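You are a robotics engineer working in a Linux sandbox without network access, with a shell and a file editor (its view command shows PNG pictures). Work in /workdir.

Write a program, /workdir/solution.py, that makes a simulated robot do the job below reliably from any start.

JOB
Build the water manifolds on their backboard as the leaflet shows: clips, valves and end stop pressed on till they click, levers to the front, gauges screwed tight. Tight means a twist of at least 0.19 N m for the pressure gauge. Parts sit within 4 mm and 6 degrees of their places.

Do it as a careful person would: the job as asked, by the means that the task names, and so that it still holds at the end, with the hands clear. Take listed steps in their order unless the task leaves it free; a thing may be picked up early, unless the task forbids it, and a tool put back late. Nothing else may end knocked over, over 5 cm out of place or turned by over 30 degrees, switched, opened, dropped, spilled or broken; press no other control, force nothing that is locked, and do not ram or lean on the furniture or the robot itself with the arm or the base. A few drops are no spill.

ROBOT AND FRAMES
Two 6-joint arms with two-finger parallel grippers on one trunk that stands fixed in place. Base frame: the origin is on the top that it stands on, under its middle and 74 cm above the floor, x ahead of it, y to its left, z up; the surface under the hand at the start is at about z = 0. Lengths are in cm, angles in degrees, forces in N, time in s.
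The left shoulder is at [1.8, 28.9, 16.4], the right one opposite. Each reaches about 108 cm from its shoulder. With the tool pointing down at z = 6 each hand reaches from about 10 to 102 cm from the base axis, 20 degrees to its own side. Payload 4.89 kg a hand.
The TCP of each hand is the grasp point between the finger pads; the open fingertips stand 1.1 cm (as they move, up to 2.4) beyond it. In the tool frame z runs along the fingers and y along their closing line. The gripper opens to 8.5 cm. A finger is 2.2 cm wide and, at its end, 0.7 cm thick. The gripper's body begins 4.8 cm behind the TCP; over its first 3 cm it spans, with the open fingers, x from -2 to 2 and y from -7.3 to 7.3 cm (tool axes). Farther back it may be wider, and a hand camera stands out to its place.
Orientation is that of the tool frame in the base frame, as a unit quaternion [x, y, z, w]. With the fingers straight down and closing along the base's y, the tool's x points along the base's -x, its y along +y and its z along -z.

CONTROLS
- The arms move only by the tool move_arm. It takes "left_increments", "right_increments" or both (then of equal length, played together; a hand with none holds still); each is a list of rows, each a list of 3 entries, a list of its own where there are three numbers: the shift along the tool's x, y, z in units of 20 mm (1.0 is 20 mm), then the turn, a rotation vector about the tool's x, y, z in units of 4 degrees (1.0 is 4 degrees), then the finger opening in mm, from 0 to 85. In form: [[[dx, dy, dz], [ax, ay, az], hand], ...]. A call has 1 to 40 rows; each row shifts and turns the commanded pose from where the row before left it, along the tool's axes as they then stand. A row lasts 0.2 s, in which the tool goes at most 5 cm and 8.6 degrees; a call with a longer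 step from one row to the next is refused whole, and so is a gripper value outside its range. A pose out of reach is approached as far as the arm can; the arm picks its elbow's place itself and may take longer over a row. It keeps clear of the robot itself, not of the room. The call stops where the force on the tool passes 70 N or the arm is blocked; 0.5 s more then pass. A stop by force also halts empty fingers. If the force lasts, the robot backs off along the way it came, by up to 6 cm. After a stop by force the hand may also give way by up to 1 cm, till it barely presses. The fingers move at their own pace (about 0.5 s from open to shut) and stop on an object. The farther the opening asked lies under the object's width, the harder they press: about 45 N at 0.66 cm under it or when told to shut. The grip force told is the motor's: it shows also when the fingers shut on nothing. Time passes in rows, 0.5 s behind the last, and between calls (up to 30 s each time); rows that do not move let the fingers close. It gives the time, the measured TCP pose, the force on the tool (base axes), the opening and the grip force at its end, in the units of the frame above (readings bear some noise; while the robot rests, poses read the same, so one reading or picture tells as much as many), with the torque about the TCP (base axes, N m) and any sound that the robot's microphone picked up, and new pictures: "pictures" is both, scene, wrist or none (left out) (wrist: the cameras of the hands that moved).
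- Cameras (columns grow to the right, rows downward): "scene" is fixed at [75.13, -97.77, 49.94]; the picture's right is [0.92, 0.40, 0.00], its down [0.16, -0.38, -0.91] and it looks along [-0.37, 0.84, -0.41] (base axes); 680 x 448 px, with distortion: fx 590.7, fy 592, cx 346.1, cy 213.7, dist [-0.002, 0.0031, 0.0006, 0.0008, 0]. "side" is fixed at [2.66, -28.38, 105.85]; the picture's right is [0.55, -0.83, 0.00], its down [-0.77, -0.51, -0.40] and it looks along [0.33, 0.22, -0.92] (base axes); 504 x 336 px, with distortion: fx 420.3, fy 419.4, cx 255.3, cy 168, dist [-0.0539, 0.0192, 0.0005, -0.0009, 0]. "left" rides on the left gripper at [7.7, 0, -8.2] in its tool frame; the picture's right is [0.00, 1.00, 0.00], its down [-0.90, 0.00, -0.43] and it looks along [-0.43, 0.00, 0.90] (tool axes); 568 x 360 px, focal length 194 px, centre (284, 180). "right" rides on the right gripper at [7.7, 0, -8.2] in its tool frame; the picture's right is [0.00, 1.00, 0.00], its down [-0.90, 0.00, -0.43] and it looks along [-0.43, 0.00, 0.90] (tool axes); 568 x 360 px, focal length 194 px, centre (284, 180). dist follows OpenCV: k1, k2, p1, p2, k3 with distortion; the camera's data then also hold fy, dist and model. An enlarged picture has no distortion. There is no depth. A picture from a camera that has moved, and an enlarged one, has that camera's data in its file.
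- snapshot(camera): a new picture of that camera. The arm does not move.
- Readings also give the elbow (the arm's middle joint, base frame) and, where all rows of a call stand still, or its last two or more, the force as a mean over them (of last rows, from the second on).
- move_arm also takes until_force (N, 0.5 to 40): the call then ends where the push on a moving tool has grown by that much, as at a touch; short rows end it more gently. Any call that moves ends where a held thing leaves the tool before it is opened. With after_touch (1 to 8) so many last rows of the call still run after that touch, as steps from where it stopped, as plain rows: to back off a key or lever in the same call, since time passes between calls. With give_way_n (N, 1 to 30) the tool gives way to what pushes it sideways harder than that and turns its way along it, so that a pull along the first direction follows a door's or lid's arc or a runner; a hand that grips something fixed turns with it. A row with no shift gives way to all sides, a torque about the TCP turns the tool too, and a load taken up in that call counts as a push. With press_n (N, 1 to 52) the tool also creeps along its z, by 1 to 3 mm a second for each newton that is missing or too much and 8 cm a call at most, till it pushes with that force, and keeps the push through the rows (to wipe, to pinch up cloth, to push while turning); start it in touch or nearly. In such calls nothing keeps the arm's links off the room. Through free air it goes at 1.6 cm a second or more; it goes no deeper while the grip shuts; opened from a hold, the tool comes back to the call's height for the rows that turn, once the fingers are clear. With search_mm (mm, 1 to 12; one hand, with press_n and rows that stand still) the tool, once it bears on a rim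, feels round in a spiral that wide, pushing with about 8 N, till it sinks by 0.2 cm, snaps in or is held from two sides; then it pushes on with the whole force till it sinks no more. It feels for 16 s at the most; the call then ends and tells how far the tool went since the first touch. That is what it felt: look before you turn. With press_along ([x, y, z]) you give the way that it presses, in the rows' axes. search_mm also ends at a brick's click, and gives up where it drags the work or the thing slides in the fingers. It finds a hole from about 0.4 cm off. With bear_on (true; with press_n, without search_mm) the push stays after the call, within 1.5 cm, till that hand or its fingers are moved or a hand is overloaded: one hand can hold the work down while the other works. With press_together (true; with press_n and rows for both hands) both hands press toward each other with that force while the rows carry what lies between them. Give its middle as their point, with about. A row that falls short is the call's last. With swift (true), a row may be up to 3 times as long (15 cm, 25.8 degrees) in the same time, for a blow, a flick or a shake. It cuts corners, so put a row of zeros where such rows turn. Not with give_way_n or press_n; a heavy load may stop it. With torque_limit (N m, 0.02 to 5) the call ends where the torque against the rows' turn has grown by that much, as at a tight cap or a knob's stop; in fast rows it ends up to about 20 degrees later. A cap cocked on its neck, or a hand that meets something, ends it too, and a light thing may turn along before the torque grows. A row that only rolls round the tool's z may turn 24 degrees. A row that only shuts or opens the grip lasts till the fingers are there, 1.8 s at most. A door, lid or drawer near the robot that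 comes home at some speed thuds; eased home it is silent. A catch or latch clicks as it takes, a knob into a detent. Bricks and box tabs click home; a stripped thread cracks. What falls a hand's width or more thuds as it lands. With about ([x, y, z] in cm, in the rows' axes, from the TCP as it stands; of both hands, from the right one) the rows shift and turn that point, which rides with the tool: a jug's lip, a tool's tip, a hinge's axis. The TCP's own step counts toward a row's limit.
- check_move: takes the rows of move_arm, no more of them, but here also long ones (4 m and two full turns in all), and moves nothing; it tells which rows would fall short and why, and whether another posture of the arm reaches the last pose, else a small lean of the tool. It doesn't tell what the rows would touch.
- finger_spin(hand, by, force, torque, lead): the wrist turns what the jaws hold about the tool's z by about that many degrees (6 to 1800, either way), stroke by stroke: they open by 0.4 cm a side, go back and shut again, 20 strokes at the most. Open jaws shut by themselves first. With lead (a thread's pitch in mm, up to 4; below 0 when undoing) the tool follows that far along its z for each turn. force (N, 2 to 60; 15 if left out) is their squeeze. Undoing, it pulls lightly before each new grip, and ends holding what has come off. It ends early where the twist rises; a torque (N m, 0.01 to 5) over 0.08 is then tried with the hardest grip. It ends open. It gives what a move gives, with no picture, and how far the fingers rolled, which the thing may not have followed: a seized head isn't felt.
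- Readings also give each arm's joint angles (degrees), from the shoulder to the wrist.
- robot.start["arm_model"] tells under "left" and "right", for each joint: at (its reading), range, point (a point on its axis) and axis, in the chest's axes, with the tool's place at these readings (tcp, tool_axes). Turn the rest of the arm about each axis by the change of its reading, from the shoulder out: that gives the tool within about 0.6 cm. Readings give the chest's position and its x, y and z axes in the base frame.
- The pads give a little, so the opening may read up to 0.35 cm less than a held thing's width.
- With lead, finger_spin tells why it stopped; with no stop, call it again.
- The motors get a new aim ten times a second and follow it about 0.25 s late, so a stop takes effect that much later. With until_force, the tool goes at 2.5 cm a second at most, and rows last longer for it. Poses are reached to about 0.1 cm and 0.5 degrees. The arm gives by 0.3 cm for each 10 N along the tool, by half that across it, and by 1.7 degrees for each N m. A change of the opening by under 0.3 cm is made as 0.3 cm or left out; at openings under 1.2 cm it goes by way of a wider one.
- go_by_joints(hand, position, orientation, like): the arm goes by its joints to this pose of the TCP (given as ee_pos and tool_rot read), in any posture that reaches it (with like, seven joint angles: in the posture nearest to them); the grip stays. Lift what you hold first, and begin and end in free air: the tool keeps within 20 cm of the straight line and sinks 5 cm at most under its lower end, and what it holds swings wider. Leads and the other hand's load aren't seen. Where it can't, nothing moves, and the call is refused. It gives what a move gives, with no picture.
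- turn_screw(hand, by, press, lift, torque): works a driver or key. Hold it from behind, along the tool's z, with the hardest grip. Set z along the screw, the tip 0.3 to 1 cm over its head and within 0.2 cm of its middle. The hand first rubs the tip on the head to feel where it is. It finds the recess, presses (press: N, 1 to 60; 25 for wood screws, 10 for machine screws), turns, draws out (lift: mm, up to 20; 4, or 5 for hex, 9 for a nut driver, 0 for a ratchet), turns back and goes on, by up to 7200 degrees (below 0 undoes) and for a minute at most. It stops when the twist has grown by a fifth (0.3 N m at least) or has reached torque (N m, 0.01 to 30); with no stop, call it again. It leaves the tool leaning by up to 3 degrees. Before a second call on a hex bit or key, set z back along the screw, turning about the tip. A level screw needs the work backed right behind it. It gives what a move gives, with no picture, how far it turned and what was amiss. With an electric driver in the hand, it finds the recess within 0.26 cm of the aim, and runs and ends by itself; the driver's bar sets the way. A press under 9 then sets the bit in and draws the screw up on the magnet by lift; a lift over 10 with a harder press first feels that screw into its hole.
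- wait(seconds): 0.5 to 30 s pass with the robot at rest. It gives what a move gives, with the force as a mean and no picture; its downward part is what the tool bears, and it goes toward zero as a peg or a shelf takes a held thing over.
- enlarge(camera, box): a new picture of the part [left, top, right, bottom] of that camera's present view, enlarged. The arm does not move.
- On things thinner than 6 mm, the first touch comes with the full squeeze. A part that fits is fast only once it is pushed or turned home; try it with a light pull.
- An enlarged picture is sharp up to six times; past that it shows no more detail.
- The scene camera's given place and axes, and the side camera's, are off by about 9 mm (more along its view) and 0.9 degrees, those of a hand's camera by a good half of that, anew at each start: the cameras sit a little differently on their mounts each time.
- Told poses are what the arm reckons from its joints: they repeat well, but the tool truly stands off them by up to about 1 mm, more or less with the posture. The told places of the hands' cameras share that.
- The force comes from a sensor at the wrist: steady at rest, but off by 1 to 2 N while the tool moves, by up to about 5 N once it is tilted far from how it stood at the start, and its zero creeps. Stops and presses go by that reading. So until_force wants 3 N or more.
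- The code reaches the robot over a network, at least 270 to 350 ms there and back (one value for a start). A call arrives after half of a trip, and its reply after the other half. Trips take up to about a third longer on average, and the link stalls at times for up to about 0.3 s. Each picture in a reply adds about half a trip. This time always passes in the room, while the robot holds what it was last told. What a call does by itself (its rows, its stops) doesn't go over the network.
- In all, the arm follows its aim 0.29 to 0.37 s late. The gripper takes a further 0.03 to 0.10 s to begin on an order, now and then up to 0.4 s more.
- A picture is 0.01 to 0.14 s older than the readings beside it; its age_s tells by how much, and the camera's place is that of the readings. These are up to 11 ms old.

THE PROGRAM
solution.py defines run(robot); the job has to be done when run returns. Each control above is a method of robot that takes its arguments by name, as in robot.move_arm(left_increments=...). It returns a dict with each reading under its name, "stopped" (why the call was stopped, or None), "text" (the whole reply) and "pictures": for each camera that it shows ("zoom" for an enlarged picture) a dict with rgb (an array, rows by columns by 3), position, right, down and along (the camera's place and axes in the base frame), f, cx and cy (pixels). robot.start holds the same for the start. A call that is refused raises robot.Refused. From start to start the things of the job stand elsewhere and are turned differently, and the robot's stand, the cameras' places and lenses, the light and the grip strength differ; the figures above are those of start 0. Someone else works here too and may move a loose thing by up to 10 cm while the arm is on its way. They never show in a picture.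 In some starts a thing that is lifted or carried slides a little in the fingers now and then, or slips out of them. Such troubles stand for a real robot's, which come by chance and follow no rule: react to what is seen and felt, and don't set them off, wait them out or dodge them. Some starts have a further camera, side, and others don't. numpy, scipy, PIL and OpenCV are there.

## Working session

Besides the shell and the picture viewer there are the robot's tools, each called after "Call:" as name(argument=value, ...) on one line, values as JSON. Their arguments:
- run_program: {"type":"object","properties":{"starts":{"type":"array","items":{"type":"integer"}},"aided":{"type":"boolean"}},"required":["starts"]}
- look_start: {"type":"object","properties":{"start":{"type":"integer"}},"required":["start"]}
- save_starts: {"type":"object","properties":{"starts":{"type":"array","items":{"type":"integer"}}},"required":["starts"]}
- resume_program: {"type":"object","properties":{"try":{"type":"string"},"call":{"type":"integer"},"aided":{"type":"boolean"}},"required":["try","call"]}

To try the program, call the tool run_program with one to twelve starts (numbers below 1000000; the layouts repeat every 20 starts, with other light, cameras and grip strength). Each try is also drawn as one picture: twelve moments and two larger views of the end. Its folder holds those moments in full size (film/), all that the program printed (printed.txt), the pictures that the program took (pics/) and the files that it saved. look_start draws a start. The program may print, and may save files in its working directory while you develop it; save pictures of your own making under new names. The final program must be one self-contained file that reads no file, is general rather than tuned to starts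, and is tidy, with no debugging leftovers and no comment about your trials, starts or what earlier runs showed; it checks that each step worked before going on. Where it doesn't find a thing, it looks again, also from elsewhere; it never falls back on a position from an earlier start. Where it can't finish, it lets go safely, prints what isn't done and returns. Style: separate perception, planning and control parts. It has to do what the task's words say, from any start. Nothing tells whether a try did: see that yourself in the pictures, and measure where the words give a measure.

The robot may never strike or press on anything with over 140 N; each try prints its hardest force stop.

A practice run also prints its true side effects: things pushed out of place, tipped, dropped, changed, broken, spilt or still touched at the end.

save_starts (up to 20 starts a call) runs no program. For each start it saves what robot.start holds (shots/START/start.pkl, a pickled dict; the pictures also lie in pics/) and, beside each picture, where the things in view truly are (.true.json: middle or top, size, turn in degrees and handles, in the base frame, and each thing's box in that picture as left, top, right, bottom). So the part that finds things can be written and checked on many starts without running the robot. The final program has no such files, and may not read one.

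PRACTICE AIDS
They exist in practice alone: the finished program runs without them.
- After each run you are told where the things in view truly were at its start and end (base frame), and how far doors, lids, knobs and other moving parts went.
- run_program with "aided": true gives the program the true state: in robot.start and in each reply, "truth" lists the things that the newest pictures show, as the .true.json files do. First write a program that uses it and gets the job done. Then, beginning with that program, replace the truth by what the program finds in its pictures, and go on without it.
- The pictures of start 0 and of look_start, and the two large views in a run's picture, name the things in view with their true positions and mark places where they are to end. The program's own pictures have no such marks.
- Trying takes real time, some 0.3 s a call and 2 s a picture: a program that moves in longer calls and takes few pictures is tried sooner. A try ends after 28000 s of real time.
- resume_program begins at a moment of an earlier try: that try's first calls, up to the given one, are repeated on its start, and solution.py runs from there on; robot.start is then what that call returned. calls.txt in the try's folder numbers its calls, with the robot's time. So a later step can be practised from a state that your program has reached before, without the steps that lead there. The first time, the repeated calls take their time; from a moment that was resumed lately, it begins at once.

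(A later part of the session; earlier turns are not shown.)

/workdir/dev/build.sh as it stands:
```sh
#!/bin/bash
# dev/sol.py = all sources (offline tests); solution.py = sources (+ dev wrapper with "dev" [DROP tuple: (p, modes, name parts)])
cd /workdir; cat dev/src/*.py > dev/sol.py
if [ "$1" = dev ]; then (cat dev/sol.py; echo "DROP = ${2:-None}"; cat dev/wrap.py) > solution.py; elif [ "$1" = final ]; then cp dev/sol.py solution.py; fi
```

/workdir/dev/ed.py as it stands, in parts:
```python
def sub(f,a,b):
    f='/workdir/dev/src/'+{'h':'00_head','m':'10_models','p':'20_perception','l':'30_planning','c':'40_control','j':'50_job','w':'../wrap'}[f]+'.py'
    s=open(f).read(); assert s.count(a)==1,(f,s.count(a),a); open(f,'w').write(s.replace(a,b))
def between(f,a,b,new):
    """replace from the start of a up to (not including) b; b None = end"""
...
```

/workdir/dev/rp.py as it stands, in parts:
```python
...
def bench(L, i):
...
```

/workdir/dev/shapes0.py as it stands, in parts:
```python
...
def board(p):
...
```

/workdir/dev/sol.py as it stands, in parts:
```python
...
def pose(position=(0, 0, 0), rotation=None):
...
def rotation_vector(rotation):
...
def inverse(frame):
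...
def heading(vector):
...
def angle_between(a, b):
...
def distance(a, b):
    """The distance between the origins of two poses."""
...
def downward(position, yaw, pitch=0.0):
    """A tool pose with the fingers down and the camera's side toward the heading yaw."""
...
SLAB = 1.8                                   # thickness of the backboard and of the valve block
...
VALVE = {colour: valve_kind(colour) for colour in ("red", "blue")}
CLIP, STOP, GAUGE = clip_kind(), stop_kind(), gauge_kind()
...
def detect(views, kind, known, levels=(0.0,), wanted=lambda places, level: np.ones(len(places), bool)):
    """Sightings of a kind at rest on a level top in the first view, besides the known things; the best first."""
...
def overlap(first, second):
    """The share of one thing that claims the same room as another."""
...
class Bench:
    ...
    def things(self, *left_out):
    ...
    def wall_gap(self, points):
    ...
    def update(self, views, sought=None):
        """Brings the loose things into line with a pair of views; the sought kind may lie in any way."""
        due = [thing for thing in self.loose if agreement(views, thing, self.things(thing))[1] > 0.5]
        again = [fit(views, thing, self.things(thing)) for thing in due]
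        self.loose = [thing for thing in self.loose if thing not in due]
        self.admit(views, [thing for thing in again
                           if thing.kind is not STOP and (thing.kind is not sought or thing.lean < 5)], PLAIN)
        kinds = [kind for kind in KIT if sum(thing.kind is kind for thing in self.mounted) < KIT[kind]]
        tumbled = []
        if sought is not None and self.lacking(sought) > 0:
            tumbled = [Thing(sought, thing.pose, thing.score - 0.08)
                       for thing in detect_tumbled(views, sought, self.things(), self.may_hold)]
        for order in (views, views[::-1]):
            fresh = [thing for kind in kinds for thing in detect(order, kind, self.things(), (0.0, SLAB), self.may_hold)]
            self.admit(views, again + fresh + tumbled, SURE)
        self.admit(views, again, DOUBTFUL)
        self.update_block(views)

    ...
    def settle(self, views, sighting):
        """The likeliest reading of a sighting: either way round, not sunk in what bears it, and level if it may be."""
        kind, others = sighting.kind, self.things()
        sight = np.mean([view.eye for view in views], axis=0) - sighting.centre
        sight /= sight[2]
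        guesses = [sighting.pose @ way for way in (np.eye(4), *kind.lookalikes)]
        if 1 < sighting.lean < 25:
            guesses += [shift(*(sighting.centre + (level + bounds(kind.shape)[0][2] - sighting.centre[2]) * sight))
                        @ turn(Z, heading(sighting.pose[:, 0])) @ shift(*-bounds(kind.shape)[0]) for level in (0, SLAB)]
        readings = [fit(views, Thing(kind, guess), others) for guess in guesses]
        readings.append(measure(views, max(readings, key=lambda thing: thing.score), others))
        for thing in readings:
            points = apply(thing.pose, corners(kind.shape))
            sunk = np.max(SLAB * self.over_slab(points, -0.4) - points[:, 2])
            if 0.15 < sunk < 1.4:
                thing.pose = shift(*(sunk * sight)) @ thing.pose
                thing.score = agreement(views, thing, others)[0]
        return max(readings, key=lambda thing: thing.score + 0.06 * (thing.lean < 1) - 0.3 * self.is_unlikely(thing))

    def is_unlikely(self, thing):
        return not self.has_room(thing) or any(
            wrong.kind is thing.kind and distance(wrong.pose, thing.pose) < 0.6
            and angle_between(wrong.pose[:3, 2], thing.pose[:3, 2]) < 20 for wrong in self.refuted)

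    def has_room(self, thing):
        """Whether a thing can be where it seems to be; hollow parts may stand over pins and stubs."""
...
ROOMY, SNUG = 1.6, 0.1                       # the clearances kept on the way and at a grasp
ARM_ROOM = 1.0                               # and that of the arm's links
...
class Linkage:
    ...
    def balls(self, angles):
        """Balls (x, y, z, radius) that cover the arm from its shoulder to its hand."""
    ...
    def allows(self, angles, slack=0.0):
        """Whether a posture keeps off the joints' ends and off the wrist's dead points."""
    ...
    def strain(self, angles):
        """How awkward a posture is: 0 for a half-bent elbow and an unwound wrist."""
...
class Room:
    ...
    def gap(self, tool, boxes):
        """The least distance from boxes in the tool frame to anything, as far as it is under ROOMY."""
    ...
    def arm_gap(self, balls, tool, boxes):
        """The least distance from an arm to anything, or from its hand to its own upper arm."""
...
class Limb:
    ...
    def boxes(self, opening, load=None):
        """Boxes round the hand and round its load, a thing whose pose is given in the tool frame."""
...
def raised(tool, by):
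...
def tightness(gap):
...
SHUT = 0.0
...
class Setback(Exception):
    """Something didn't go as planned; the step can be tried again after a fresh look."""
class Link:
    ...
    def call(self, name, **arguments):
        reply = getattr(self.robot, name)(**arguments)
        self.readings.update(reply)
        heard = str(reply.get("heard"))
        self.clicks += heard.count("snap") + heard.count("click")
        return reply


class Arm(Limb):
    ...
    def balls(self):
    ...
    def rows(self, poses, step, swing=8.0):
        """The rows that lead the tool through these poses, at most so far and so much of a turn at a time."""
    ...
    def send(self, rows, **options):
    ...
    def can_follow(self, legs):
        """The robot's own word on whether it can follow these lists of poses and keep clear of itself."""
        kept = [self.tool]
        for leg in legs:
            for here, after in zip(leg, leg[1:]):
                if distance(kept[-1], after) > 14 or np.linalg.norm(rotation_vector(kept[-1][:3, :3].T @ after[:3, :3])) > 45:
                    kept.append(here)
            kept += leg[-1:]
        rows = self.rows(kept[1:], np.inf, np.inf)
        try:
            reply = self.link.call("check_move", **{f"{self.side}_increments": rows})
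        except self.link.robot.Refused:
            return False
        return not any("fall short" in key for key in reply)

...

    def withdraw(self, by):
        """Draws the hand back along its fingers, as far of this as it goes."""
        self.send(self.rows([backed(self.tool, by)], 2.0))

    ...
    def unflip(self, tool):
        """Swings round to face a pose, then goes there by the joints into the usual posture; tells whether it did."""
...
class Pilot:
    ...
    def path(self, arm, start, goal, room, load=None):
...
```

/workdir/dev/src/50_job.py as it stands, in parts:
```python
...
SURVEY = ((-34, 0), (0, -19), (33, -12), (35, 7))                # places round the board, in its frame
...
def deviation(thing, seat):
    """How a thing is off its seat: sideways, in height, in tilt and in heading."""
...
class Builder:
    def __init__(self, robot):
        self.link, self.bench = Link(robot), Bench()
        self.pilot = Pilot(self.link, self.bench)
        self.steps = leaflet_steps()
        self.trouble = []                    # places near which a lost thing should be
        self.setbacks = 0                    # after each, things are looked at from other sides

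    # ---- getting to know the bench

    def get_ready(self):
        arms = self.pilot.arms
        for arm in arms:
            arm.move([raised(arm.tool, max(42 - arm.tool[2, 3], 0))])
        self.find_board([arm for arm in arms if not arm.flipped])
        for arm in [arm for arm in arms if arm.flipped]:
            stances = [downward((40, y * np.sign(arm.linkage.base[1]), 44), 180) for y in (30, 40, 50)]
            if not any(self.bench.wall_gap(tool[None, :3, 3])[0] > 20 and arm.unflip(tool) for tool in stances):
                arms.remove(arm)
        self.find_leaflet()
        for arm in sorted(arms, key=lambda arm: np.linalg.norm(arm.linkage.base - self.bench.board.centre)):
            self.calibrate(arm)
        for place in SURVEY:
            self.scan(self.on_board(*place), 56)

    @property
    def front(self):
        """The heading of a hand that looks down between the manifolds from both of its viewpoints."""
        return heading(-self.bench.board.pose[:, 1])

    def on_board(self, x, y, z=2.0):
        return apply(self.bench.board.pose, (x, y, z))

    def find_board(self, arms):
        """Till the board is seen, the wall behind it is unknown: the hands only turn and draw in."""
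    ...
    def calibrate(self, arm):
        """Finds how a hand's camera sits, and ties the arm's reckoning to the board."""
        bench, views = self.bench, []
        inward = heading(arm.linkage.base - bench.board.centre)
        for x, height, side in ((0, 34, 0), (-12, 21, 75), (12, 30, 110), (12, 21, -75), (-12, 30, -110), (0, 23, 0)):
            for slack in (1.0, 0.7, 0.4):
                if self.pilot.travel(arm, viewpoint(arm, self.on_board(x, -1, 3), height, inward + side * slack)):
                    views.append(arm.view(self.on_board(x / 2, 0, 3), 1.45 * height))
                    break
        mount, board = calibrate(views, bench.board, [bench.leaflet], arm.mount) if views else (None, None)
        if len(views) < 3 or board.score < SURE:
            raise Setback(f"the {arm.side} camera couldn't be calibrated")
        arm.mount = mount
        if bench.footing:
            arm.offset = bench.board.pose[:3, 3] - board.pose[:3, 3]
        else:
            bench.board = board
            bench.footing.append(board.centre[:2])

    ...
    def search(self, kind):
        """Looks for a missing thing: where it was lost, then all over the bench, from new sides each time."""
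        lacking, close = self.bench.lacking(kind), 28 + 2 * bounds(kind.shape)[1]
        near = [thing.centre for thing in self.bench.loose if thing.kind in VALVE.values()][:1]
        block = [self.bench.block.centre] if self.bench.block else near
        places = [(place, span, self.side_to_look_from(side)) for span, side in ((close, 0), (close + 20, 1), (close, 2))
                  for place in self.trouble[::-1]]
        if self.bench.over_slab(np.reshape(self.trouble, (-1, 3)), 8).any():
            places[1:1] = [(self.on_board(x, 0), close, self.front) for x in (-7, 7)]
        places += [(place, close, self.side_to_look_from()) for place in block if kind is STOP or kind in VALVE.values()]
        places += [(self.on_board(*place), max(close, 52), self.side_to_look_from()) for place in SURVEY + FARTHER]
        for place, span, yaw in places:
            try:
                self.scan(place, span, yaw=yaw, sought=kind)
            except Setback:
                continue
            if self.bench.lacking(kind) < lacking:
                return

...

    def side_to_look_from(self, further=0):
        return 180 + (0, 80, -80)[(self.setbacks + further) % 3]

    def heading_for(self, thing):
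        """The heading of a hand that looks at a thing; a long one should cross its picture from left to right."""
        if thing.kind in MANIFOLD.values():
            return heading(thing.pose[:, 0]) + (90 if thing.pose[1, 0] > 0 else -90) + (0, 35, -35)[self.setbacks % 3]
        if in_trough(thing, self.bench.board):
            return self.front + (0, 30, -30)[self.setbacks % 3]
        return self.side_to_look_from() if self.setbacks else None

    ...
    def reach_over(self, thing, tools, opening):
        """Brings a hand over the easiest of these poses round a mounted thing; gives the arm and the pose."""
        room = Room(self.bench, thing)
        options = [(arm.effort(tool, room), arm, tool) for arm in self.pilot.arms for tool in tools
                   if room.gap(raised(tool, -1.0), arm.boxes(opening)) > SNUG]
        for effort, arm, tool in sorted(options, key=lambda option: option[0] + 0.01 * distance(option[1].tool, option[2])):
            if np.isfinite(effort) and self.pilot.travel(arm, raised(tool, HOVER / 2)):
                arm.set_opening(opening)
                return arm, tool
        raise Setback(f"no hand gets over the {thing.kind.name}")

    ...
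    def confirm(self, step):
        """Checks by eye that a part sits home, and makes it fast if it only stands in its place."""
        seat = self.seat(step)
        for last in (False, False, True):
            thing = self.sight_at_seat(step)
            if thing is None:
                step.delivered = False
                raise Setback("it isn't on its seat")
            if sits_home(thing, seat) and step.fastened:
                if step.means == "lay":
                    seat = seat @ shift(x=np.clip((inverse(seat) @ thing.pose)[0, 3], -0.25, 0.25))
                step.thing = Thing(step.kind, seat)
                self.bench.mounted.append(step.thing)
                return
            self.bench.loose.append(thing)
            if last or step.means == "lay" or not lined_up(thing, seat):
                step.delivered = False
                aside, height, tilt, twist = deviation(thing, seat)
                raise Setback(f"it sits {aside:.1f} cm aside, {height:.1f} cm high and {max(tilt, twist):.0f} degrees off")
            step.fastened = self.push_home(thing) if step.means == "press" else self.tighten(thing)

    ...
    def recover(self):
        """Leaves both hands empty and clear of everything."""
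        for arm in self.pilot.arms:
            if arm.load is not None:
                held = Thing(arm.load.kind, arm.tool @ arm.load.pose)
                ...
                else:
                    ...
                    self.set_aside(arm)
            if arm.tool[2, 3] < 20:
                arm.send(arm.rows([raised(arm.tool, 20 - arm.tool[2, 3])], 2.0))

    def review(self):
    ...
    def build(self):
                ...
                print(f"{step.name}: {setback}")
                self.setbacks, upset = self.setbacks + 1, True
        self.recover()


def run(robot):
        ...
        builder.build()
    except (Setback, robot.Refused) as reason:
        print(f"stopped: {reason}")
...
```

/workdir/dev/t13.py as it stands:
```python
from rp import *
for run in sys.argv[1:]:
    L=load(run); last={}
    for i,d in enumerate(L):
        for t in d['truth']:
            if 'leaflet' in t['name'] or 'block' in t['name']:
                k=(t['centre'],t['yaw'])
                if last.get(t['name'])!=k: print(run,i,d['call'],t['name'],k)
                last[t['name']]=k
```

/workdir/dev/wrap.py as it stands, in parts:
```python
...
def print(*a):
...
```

```bash
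cd /workdir; sed -n 76,140p runs/037_start63/trace.txt | cut -c1-200; cd dev; python t13.py 033_start41 033_start42 033_start46 033_start47 033_start49 033_start50 034_start48 034_start53 034_start55 034_start56 034_start57 034_start58 035_start63 035_start64 035_start71 035_start72 | awk '{print $1,$4,$5}' | sort | uniq -c | awk '$1>1'
```

```text
[302 1172s] == attempt left clip
[311 1185s]  scan right v63 [ 37. -30.   1.] 34 loose 10
[311 1185s]  inspect clip c=[ 36.97 -30.43   1.11] yaw=-105.1 lean=0.0 s=0.84 [('saddle', [37.0, -30.4, 1.1], -105.0, 0)]
[318 1200s]    move_a r {'until_force': 7} p [37.06, -30.46, 3.44] F [-1.2, -0.3, 0.0] Mz 0.0 w 2.72   
[320 1202s]   held v65 d [-0.1   0.02  0.03] rot [-0.   0.7  0. ] s 0.93  nominal [ 36.98 -30.44   1.12] -104.9 [('saddle', [37.0, -30.4, 1.1], -105.0, 0)]
[320 1202s]  picked v65 right w 1.28/1.35 open 2.8 cost 0.3 hdg 165 tilt 0 [('saddle', [37.0, -30.4, 1.1], -105.0, 0)]
[325 1214s]   held v66 d [-0.18  0.03  0.26] rot [-0.   0.7 -0.1] s 0.77 SLID nominal [39.53 18.48 11.55] -90.0 [('saddle', [39.6, 18.5, 11.3], -90.0, 0)]
[326 1216s]  carried; tool [39.45 18.52  9.67]
[327 1223s]    move_a r {'until_force': 6} p [39.49, 18.53, 10.44] F [0.1, -0.7, 1.5] Mz 0.0 w 1.28 stopped in row 29 (rig  
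[328 1237s]    move_a r {'press_n': 20, 'search_mm': 4} p [39.26, 18.56, 10.22] F [-0.7, -1.0, 0.9] Mz -0.01 w 1.28 stopped in row 8 (right hand): it sank and bears again, or is held from two sides; t
[329 1240s]    move_a r {'press_n': 22} p [39.28, 18.59, 10.21] F [-4.5, -5.6, 21.7] Mz 0.14 w 1.28   
[330 1242s]    move_a r {'press_n': 36} p [39.28, 18.6, 10.2] F [-6.8, -9.7, 36.1] Mz 0.02 w 1.28   
[331 1245s]    move_a r {'press_n': 50} p [39.28, 18.6, 10.19] F [-9.6, -13.4, 50.9] Mz 0.04 w 1.28   
[342 1259s]  seat v68 [0.1  0.87 5.92 0.56] 0.9 [('saddle', [39.4, 18.7, 7.9], -90.0, 8)] ideal [39.45 18.53  7.1 ]
[345 1267s]    park right [ 42. -42.  42.] ok
[350 1280s]    move_a l {'until_force': 6} p [39.11, 18.87, 11.18] F [0.7, -1.5, 1.2] Mz 0.0 w 0.0 stopped in row 27 (lef  
[351 1283s]    move_a l {'press_n': 30} p [39.11, 18.86, 11.13] F [-6.7, 0.1, 29.3] Mz 0.01 w 0.0   
[352 1286s]    move_a l {'press_n': 51} p [39.13, 18.85, 11.1] F [-12.4, 2.6, 50.6] Mz -0.04 w 0.0   
[363 1299s]  seat v70 [0.05 0.74 7.67 0.24] 0.92 [('saddle', [39.4, 18.7, 7.8], -90.0, 9)] ideal [39.45 18.53  7.1 ]
[363 1299s] PRINT left clip: it sits 0.0 cm aside, 0.7 cm high and 8 degrees off
[364 1301s] == attempt left clip
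[373 1311s]  scan left v72 [39. 19.  8.] 34 loose 10
[373 1311s]  inspect clip c=[39.39 18.7   7.82] yaw=-89.4 lean=7.7 s=0.92 [('saddle', [39.4, 18.7, 7.8], -90.0, 9)]
[380 1349s]    move_a l {'until_force': 7} p [39.14, 18.96, 10.09] F [0.0, -0.2, 1.1] Mz 0.03 w 2.72   
[382 1351s]   held v74 d [ 0.14  0.03 -0.04] rot [ 0.   0.1 -0.1] s 0.81  nominal [39.39 18.72  7.83] -89.5 [('saddle', [39.4, 18.7, 7.8], -89.0, 8)]
[382 1351s]  picked v74 left w 1.32/1.35 open 2.8 cost 0.2 hdg -179 tilt 8 [('saddle', [39.4, 18.7, 7.8], -89.0, 8)]
[387 1356s]   held v75 d [ 0.16  0.03 -0.05] rot [ 0.   0.1 -0.1] s 0.83  nominal [39.5  18.52 11.58] -89.7 [('saddle', [39.5, 18.5, 11.5], -90.0, 1)]
[387 1356s]  carried; tool [39.4  18.53  9.39]
[388 1363s]    move_a l {'until_force': 6} p [39.45, 18.51, 10.24] F [0.5, -1.0, 0.9] Mz 0.0 w 1.28 stopped in row 28 (lef  
[389 1376s]    move_a l {'press_n': 20, 'search_mm': 4} p [39.15, 18.47, 9.97] F [0.4, -0.7, 1.3] Mz 0.01 w 1.28 stopped in row 8 (left hand): it sank and bears again, or is held from two sides; the c
[390 1378s]    move_a l {'press_n': 22} p [39.17, 18.47, 9.95] F [-3.7, 1.2, 20.3] Mz -0.03 w 1.28   
[391 1381s]    move_a l {'press_n': 36} p [39.17, 18.47, 9.94] F [-8.2, 2.9, 34.4] Mz -0.03 w 1.28   
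[392 1383s]    move_a l {'press_n': 50} p [39.17, 18.47, 9.93] F [-12.1, 4.2, 48.6] Mz 0.0 w 1.28   
[404 1399s]  seat v77 [0.01 0.77 7.61 0.29] 0.92 [('saddle', [39.4, 18.6, 7.8], -90.0, 9)] ideal [39.45 18.53  7.1 ]
[404 1399s] PRINT left clip: it sits 0.0 cm aside, 0.8 cm high and 8 degrees off
[405 1401s] == attempt left clip
[413 1407s]  scan left v79 [39. 19.  8.] 34 loose 10
[413 1407s]  inspect clip c=[39.38 18.62  7.85] yaw=-90.2 lean=7.8 s=0.91 [('saddle', [39.4, 18.6, 7.8], -90.0, 9)]
[420 1445s]    move_a l {'until_force': 7} p [39.16, 18.87, 10.09] F [0.3, -0.2, 1.2] Mz 0.03 w 2.76   
[422 1447s]   held v81 d [ 0.13  0.02 -0.04] rot [ 0.  -0.1 -0.1] s 0.87  nominal [39.39 18.65  7.87] -90.3 [('saddle', [39.4, 18.6, 7.8], -90.0, 9)]
[422 1447s]  picked v81 left w 1.32/1.35 open 2.8 cost 0.2 hdg -180 tilt 8 [('saddle', [39.4, 18.6, 7.8], -90.0, 9)]
[427 1452s]   held v82 d [0.21 0.05 0.09] rot [-0.1 -0.2 -0. ] s 0.87  nominal [39.46 18.44 11.56] -89.4 [('saddle', [39.5, 18.4, 11.4], -89.0, 1)]
[427 1452s]  carried; tool [39.43 18.53  9.36]
[428 1459s]    move_a l {'until_force': 6} p [39.48, 18.45, 10.36] F [0.4, -1.2, 1.5] Mz -0.01 w 1.28 stopped in row 26 (lef  
[429 1472s]    move_a l {'press_n': 20, 'search_mm': 4} p [39.17, 18.47, 10.07] F [0.0, -0.8, 2.0] Mz 0.01 w 1.28 stopped in row 8 (left hand): it sank and bears again, or is held from two sides; the 
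[430 1475s]    move_a l {'press_n': 22} p [39.21, 18.47, 10.06] F [-5.1, 1.3, 20.2] Mz 0.06 w 1.28   
[431 1480s]    move_a l {'press_n': 20, 'search_mm': 4} p [39.18, 18.58, 10.04] F [0.2, -0.7, 1.4] Mz 0.01 w 1.28 stopped in row 8 (left hand): it sank and bears again, or is held from two sides; the 
[432 1483s]    move_a l {'press_n': 36} p [39.22, 18.57, 10.02] F [-9.0, 2.7, 37.2] Mz -0.01 w 1.28   
[433 1498s]    move_a l {'press_n': 20, 'search_mm': 4} p [38.99, 18.46, 9.91] F [0.4, 0.0, 2.2] Mz 0.03 w 1.28 stopped in row 8 (left hand): it sank and bears again, or is held from two sides; the co
[434 1501s]    move_a l {'press_n': 50} p [39.0, 18.46, 9.88] F [-10.7, 4.5, 51.2] Mz -0.05 w 1.28   
[446 1516s]  seat v84 [0.05 0.6  3.63 0.06] 0.88 [('saddle', [39.4, 18.5, 7.6], -90.0, 4)] ideal [39.45 18.53  7.1 ]
[451 1528s]    move_a l {'until_force': 6} p [39.25, 18.56, 11.16] F [0.5, -0.4, 2.0] Mz 0.02 w 0.0 stopped in row 26 (lef  
[452 1530s]    move_a l {'press_n': 30} p [39.25, 18.54, 11.11] F [-6.7, -0.1, 30.3] Mz 0.02 w 0.0   
[453 1533s]    move_a l {'press_n': 51} p [39.24, 18.54, 11.09] F [-13.4, 1.5, 51.7] Mz 0.03 w 0.0   
[464 1545s]  seat v86 [0.08 0.6  3.79 0.17] 0.94 [('saddle', [39.4, 18.6, 7.6], -90.0, 5)] ideal [39.45 18.53  7.1 ]
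[469 1557s]    move_a l {'until_force': 6} p [39.19, 18.69, 11.18] F [1.2, -0.7, 1.8] Mz 0.03 w 0.0 stopped in row 26 (lef  
[470 1560s]    move_a l {'press_n': 30} p [39.18, 18.65, 11.11] F [-7.9, 2.4, 30.1] Mz 0.02 w 0.0   
[471 1562s]    move_a l {'press_n': 51} p [39.2, 18.67, 11.08] F [-13.9, 1.9, 51.1] Mz 0.02 w 0.0   
[482 1575s]  seat v88 [0.06 0.54 4.   0.17] 0.94 [('saddle', [39.4, 18.6, 7.6], -90.0, 4)] ideal [39.45 18.53  7.1 ]
[482 1575s] PRINT left clip: it sits 0.1 cm aside, 0.5 cm high and 4 degrees off
[491 1584s] REVIEW v90 ['left clip', 'right clip', 'red valve on outlet 1', 'red valve on outlet 2', 'end stop on outlet 3', 'blue valve on outlet 1', 'blue valve on outlet 2', 'blue valve on outlet 3
[491 1584s] == attempt left clip
[500 1597s]  scan left v92 [39. 19.  8.] 34 loose 10
[500 1597s]  inspect clip c=[39.51 18.54  6.25] yaw=90.2 lean=176.0 s=0.95 [('saddle', [39.4, 18.6, 7.6], -90.0, 4)]
[508 1626s]    move_a l {'until_force': 7} p [40.24, 18.54, 8.29] F [1.0, -1.8, -0.3] Mz -0.13 w 3.4   
      2 034_start56 valve block
      2 035_start64 valve block
      5 035_start71 valve block
      3 035_start72 valve block
```

```bash
cd /workdir/dev; python t13.py 034_start56 035_start64 035_start71 035_start72 | grep block; cat > /tmp/e.py <<'E'
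import sys; sys.path.insert(0,'/workdir/dev')
from ed import *
sub('p','''        return max(readings, key=lambda thing: thing.score + 0.06 * (thing.lean < 1) - 0.3 * self.is_unlikely(thing))

    def is_unlikely(self, thing):
        return not self.has_room(thing) or any(
            wrong.kind is thing.kind and distance(wrong.pose, thing.pose) < 0.6
            and angle_between(wrong.pose[:3, 2], thing.pose[:3, 2]) < 20 for wrong in self.refuted)
''','''        return max(readings, key=self.likelihood)

    def likelihood(self, thing):
        """A clip's rib hardly shows, so a clip is taken to be the right way up till the fingers find it isn't."""
        refuted = any(wrong.kind is thing.kind and distance(wrong.pose, thing.pose) < 0.6
                      and angle_between(wrong.pose[:3, 2], thing.pose[:3, 2]) < 20 for wrong in self.refuted)
        return (thing.score + 0.06 * (thing.lean < 1) - 0.1 * (thing.kind is CLIP and thing.lean > 130)
                - 0.3 * (refuted or not self.has_room(thing)))
''')
E
cd ..; python /tmp/e.py; dev/build.sh dev
```

```text
034_start56 4 23 valve block ([15.5, 11.8, 1.4], -51.0)
034_start56 83 418 valve block ([15.5, 11.8, 1.4], -50.0)
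035_start64 4 22 valve block ([17.8, 13.5, 1.4], -51.0)
035_start64 56 275 valve block ([17.8, 13.6, 1.4], -50.0)
035_start71 0 6 valve block ([32.0, 38.9, 1.4], -61.0)
035_start71 94 507 valve block ([32.1, 39.0, 1.4], -61.0)
035_start71 109 593 valve block ([32.0, 39.0, 1.4], -61.0)
035_start71 147 801 valve block ([32.1, 39.0, 1.4], -61.0)
035_start71 154 843 valve block ([32.0, 39.0, 1.4], -61.0)
035_start72 4 22 valve block ([32.8, 37.9, 1.4], -106.0)
035_start72 152 804 valve block ([32.8, 38.0, 1.4], -106.0)
035_start72 198 1065 valve block ([32.8, 38.1, 1.4], -106.0)
```

```bash
cd /workdir; awk 'length>120 {print FILENAME":"FNR": "$0}' dev/src/*.py; python -m pyflakes dev/sol.py 2>&1 | head; python - <<'E'
import re,ast
s=open('dev/sol.py').read()
t=ast.parse(s)
names=[n.name for n in ast.walk(t) if isinstance(n,(ast.FunctionDef,ast.ClassDef))]+[x.id for n in t.body if isinstance(n,ast.Assign) for tg in n.targets for x in ast.walk(tg) if isinstance(x,ast.Name)]
print([n for n in names if len(re.findall(r'\b'+n+r'\b',s))<2])
E
cat dev/build.sh
```

```text
dev/src/20_perception.py:437:             fresh = [thing for kind in kinds for thing in detect(order, kind, self.things(), (0.0, SLAB), self.may_hold)]
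dev/src/30_planning.py:145:         if self.linkage.allows(angles) and room.arm_gap(self.linkage.balls(angles), tool, self.boxes(5, load)) > ARM_ROOM:
dev/src/30_planning.py:228:     """Pairs of viewpoints side by side, over a target or else beside it; the easiest first, or those nearest a heading."""
dev/src/30_planning.py:484:                 cost = tightness(room.gap(tool, limb.boxes(SHUT))) + abs(edge) + 0.3 * np.linalg.norm(crest - thing.centre)
dev/src/40_control.py:97:                 if distance(kept[-1], after) > 14 or np.linalg.norm(rotation_vector(kept[-1][:3, :3].T @ after[:3, :3])) > 45:
dev/src/50_job.py:151:         places = [(place, span, self.side_to_look_from(side)) for span, side in ((close, 0), (close + 20, 1), (close, 2))
dev/src/50_job.py:155:         places += [(place, close, self.side_to_look_from()) for place in block if kind is STOP or kind in VALVE.values()]
dev/src/50_job.py:347:         for effort, arm, tool in sorted(options, key=lambda option: option[0] + 0.01 * distance(option[1].tool, option[2])):
dev/src/50_job.py:382:         self.bench.loose = [thing for thing in self.bench.loose if not overlap(thing, ideal) or thing.kind is not step.kind]
dev/src/50_job.py:440:                 raise Setback(f"it sits {aside:.1f} cm aside, {height:.1f} cm high and {max(tilt, twist):.0f} degrees off")
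python3.13: No module named pyflakes
['run', '__getitem__', '__len__']
#!/bin/bash
# dev/sol.py = all sources (offline tests); solution.py = sources (+ dev wrapper with "dev" [DROP tuple: (p, modes, name parts)])
cd /workdir; cat dev/src/*.py > dev/sol.py
if [ "$1" = dev ]; then (cat dev/sol.py; echo "DROP = ${2:-None}"; cat dev/wrap.py) > solution.py; elif [ "$1" = final ]; then cp dev/sol.py solution.py; fi
```

```bash
cd /workdir; cat > /tmp/e.py <<'E'
import sys; sys.path.insert(0,'/workdir/dev')
from ed import *
sub('p','''        for order in (views, views[::-1]):
            fresh = [thing for kind in kinds for thing in detect(order, kind, self.things(), (0.0, SLAB), self.may_hold)]
''','''        for order in (views, views[::-1]):
            fresh = [thing for kind in kinds for thing in detect(order, kind, self.things(), (0, SLAB), self.may_hold)]
''')
sub('l','''        if self.linkage.allows(angles) and room.arm_gap(self.linkage.balls(angles), tool, self.boxes(5, load)) > ARM_ROOM:
            trespass = max(46 - np.linalg.norm((tool[:3, 3] - self.linkage.base * (1, -1, 1))[:2]), 0)
            return self.linkage.strain(angles) + trespass / 8
        return np.inf
''','''        if (not self.linkage.allows(angles)
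                or room.arm_gap(self.linkage.balls(angles), tool, self.boxes(5, load)) <= ARM_ROOM):
            return np.inf
        trespass = max(46 - np.linalg.norm((tool[:3, 3] - self.linkage.base * (1, -1, 1))[:2]), 0)
        return self.linkage.strain(angles) + trespass / 8
''')
sub('l','''"""Pairs of viewpoints side by side, over a target or else beside it; the easiest first, or those nearest a heading."""''','''"""Pairs of viewpoints over a target, or else beside it; the easiest first, or those nearest a heading."""''')
sub('l','''                cost = tightness(room.gap(tool, limb.boxes(SHUT))) + abs(edge) + 0.3 * np.linalg.norm(crest - thing.centre)
''','''                off_centre = 0.3 * np.linalg.norm(crest - thing.centre)
                cost = tightness(room.gap(tool, limb.boxes(SHUT))) + abs(edge) + off_centre
''')
sub('c','''                if distance(kept[-1], after) > 14 or np.linalg.norm(rotation_vector(kept[-1][:3, :3].T @ after[:3, :3])) > 45:
''','''                change = inverse(kept[-1]) @ after
                if np.linalg.norm(change[:3, 3]) > 14 or np.linalg.norm(rotation_vector(change[:3, :3])) > 45:
''')
sub('c','''        reply = getattr(self.robot, name)(**arguments)
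''','''        try:
            reply = getattr(self.robot, name)(**arguments)
        except self.robot.Refused as refusal:
            raise Setback(f"the robot refused {name}: {refusal}") from refusal
''')
sub('c','''        except self.link.robot.Refused:
            return False
        return not any(''','''        except Setback:
            return False
        return not any(''')
sub('c','''        except self.link.robot.Refused:
            return False
        return not self.flipped''','''        except Setback:
            return False
        return not self.flipped''')
sub('c','''    def withdraw(self, by):''','''    def rise_to(self, height):
        if self.tool[2, 3] < height:
            self.send(self.rows([raised(self.tool, height - self.tool[2, 3])], 3.0))

    def withdraw(self, by):''')
sub('j','''        places = [(place, span, self.side_to_look_from(side)) for span, side in ((close, 0), (close + 20, 1), (close, 2))
                  for place in self.trouble[::-1]]
''','''        places = [(place, span, self.side_to_look_from(side))
                  for side, span in enumerate((close, close + 20, close)) for place in self.trouble[::-1]]
''')
sub('j','''        places += [(place, close, self.side_to_look_from()) for place in block if kind is STOP or kind in VALVE.values()]
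''','''        if kind is STOP or kind in VALVE.values():
            places += [(place, close, self.side_to_look_from()) for place in block]
''')
sub('j','''        options = [(arm.effort(tool, room), arm, tool) for arm in self.pilot.arms for tool in tools
                   if room.gap(raised(tool, -1.0), arm.boxes(opening)) > SNUG]
        for effort, arm, tool in sorted(options, key=lambda option: option[0] + 0.01 * distance(option[1].tool, option[2])):
''','''        options = [(arm.effort(tool, room) + 0.01 * distance(arm.tool, tool), arm, tool)
                   for arm in self.pilot.arms for tool in tools
                   if room.gap(raised(tool, -1.0), arm.boxes(opening)) > SNUG]
        for effort, arm, tool in sorted(options, key=lambda option: option[0]):
''')
sub('j','''        self.bench.loose = [thing for thing in self.bench.loose if not overlap(thing, ideal) or thing.kind is not step.kind]
''','''        self.bench.loose = [thing for thing in self.bench.loose
                            if thing.kind is not step.kind or not overlap(thing, ideal)]
''')
sub('j','''                aside, height, tilt, twist = deviation(thing, seat)
                raise Setback(f"it sits {aside:.1f} cm aside, {height:.1f} cm high and {max(tilt, twist):.0f} degrees off")
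''','''                aside, height, *angles = deviation(thing, seat)
                raise Setback(f"it sits {aside:.1f} cm aside, {height:.1f} cm high and {max(angles):.0f} degrees off")
''')
between('j','''    # ---- getting to know the bench
''','''    @property
    def front(self):''','''    def persist(self, action, *arguments):
        """Does something, and again if it goes wrong; tells whether it worked."""
        for _ in range(3):
            try:
                action(*arguments)
                return True
            except Setback as setback:
                print(setback)
                self.setbacks += 1
        return False

    # ---- getting to know the bench

    def get_ready(self):
        """Finds the board, the leaflet and the kit; an arm that can't be made ready is left out of the work."""
        arms = self.pilot.arms
        for arm in arms:
            arm.rise_to(42)
        if not self.persist(self.find_board, [arm for arm in arms if not arm.flipped]):
            raise Setback("there is nothing to build on")
        for arm in [arm for arm in arms if arm.flipped]:
            stances = [downward((40, y * np.sign(arm.linkage.base[1]), 44), 180) for y in (30, 40, 50)]
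            if not any(self.bench.wall_gap(tool[None, :3, 3])[0] > 20 and arm.unflip(tool) for tool in stances):
                arms.remove(arm)
        self.persist(self.find_leaflet)
        for arm in sorted(arms, key=lambda arm: np.linalg.norm(arm.linkage.base - self.bench.board.centre)):
            if not self.persist(self.calibrate, arm):
                arms.remove(arm)
        if not arms:
            raise Setback("neither arm is fit for the work")
        for place in SURVEY:
            self.persist(self.scan, self.on_board(*place), 56)

''')
sub('j','''        inward = heading(arm.linkage.base - bench.board.centre)
''','''        inward = heading(arm.linkage.base - bench.board.centre) + self.varied(25)
''')
sub('j','''    def side_to_look_from(self, further=0):
        return 180 + (0, 80, -80)[(self.setbacks + further) % 3]
''','''    def varied(self, angle, further=0):
        """Nothing, or this angle to either side: it changes with each setback."""
        return (0, angle, -angle)[(self.setbacks + further) % 3]

    def side_to_look_from(self, further=0):
        return 180 + self.varied(80, further)
''')
sub('j','''(90 if thing.pose[1, 0] > 0 else -90) + (0, 35, -35)[self.setbacks % 3]''','''(90 if thing.pose[1, 0] > 0 else -90) + self.varied(35)''')
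sub('j','''self.front + (0, 30, -30)[self.setbacks % 3]''','''self.front + self.varied(30)''')
sub('j','''            if arm.tool[2, 3] < 20:
                arm.send(arm.rows([raised(arm.tool, 20 - arm.tool[2, 3])], 2.0))
''','''            arm.rise_to(20)
''')
sub('j','''                self.setbacks, upset = self.setbacks + 1, True
        self.recover()
''','''                self.setbacks, upset = self.setbacks + 1, True
        self.persist(self.recover)
''')
sub('j','''    except (Setback, robot.Refused) as reason:''','''    except Setback as reason:''')
E
cat dev/ed.py; python /tmp/e.py; dev/build.sh dev; grep -n "def front" -B3 -A3 dev/src/50_job.py; awk 'length>120 {print FILENAME":"FNR": "$0}' dev/src/*.py; python -c "
import sys; sys.path.insert(0,'dev'); import sol"
```

```text
def sub(f,a,b):
    f='/workdir/dev/src/'+{'h':'00_head','m':'10_models','p':'20_perception','l':'30_planning','c':'40_control','j':'50_job','w':'../wrap'}[f]+'.py'
    s=open(f).read(); assert s.count(a)==1,(f,s.count(a),a); open(f,'w').write(s.replace(a,b))
def between(f,a,b,new):
    """replace from the start of a up to (not including) b; b None = end"""
    f='/workdir/dev/src/'+{'h':'00_head','m':'10_models','p':'20_perception','l':'30_planning','c':'40_control','j':'50_job','w':'../wrap'}[f]+'.py'
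    s=open(f).read(); assert s.count(a)==1,(f,s.count(a),a); i=s.index(a); j=len(s) if b is None else s.index(b,i+1)
    open(f,'w').write(s[:i]+new+s[j:])
97-            self.persist(self.scan, self.on_board(*place), 56)
98-
99-    @property
100:    def front(self):
101-        """The heading of a hand that looks down between the manifolds from both of its viewpoints."""
102-        return heading(-self.bench.board.pose[:, 1])
103-
```

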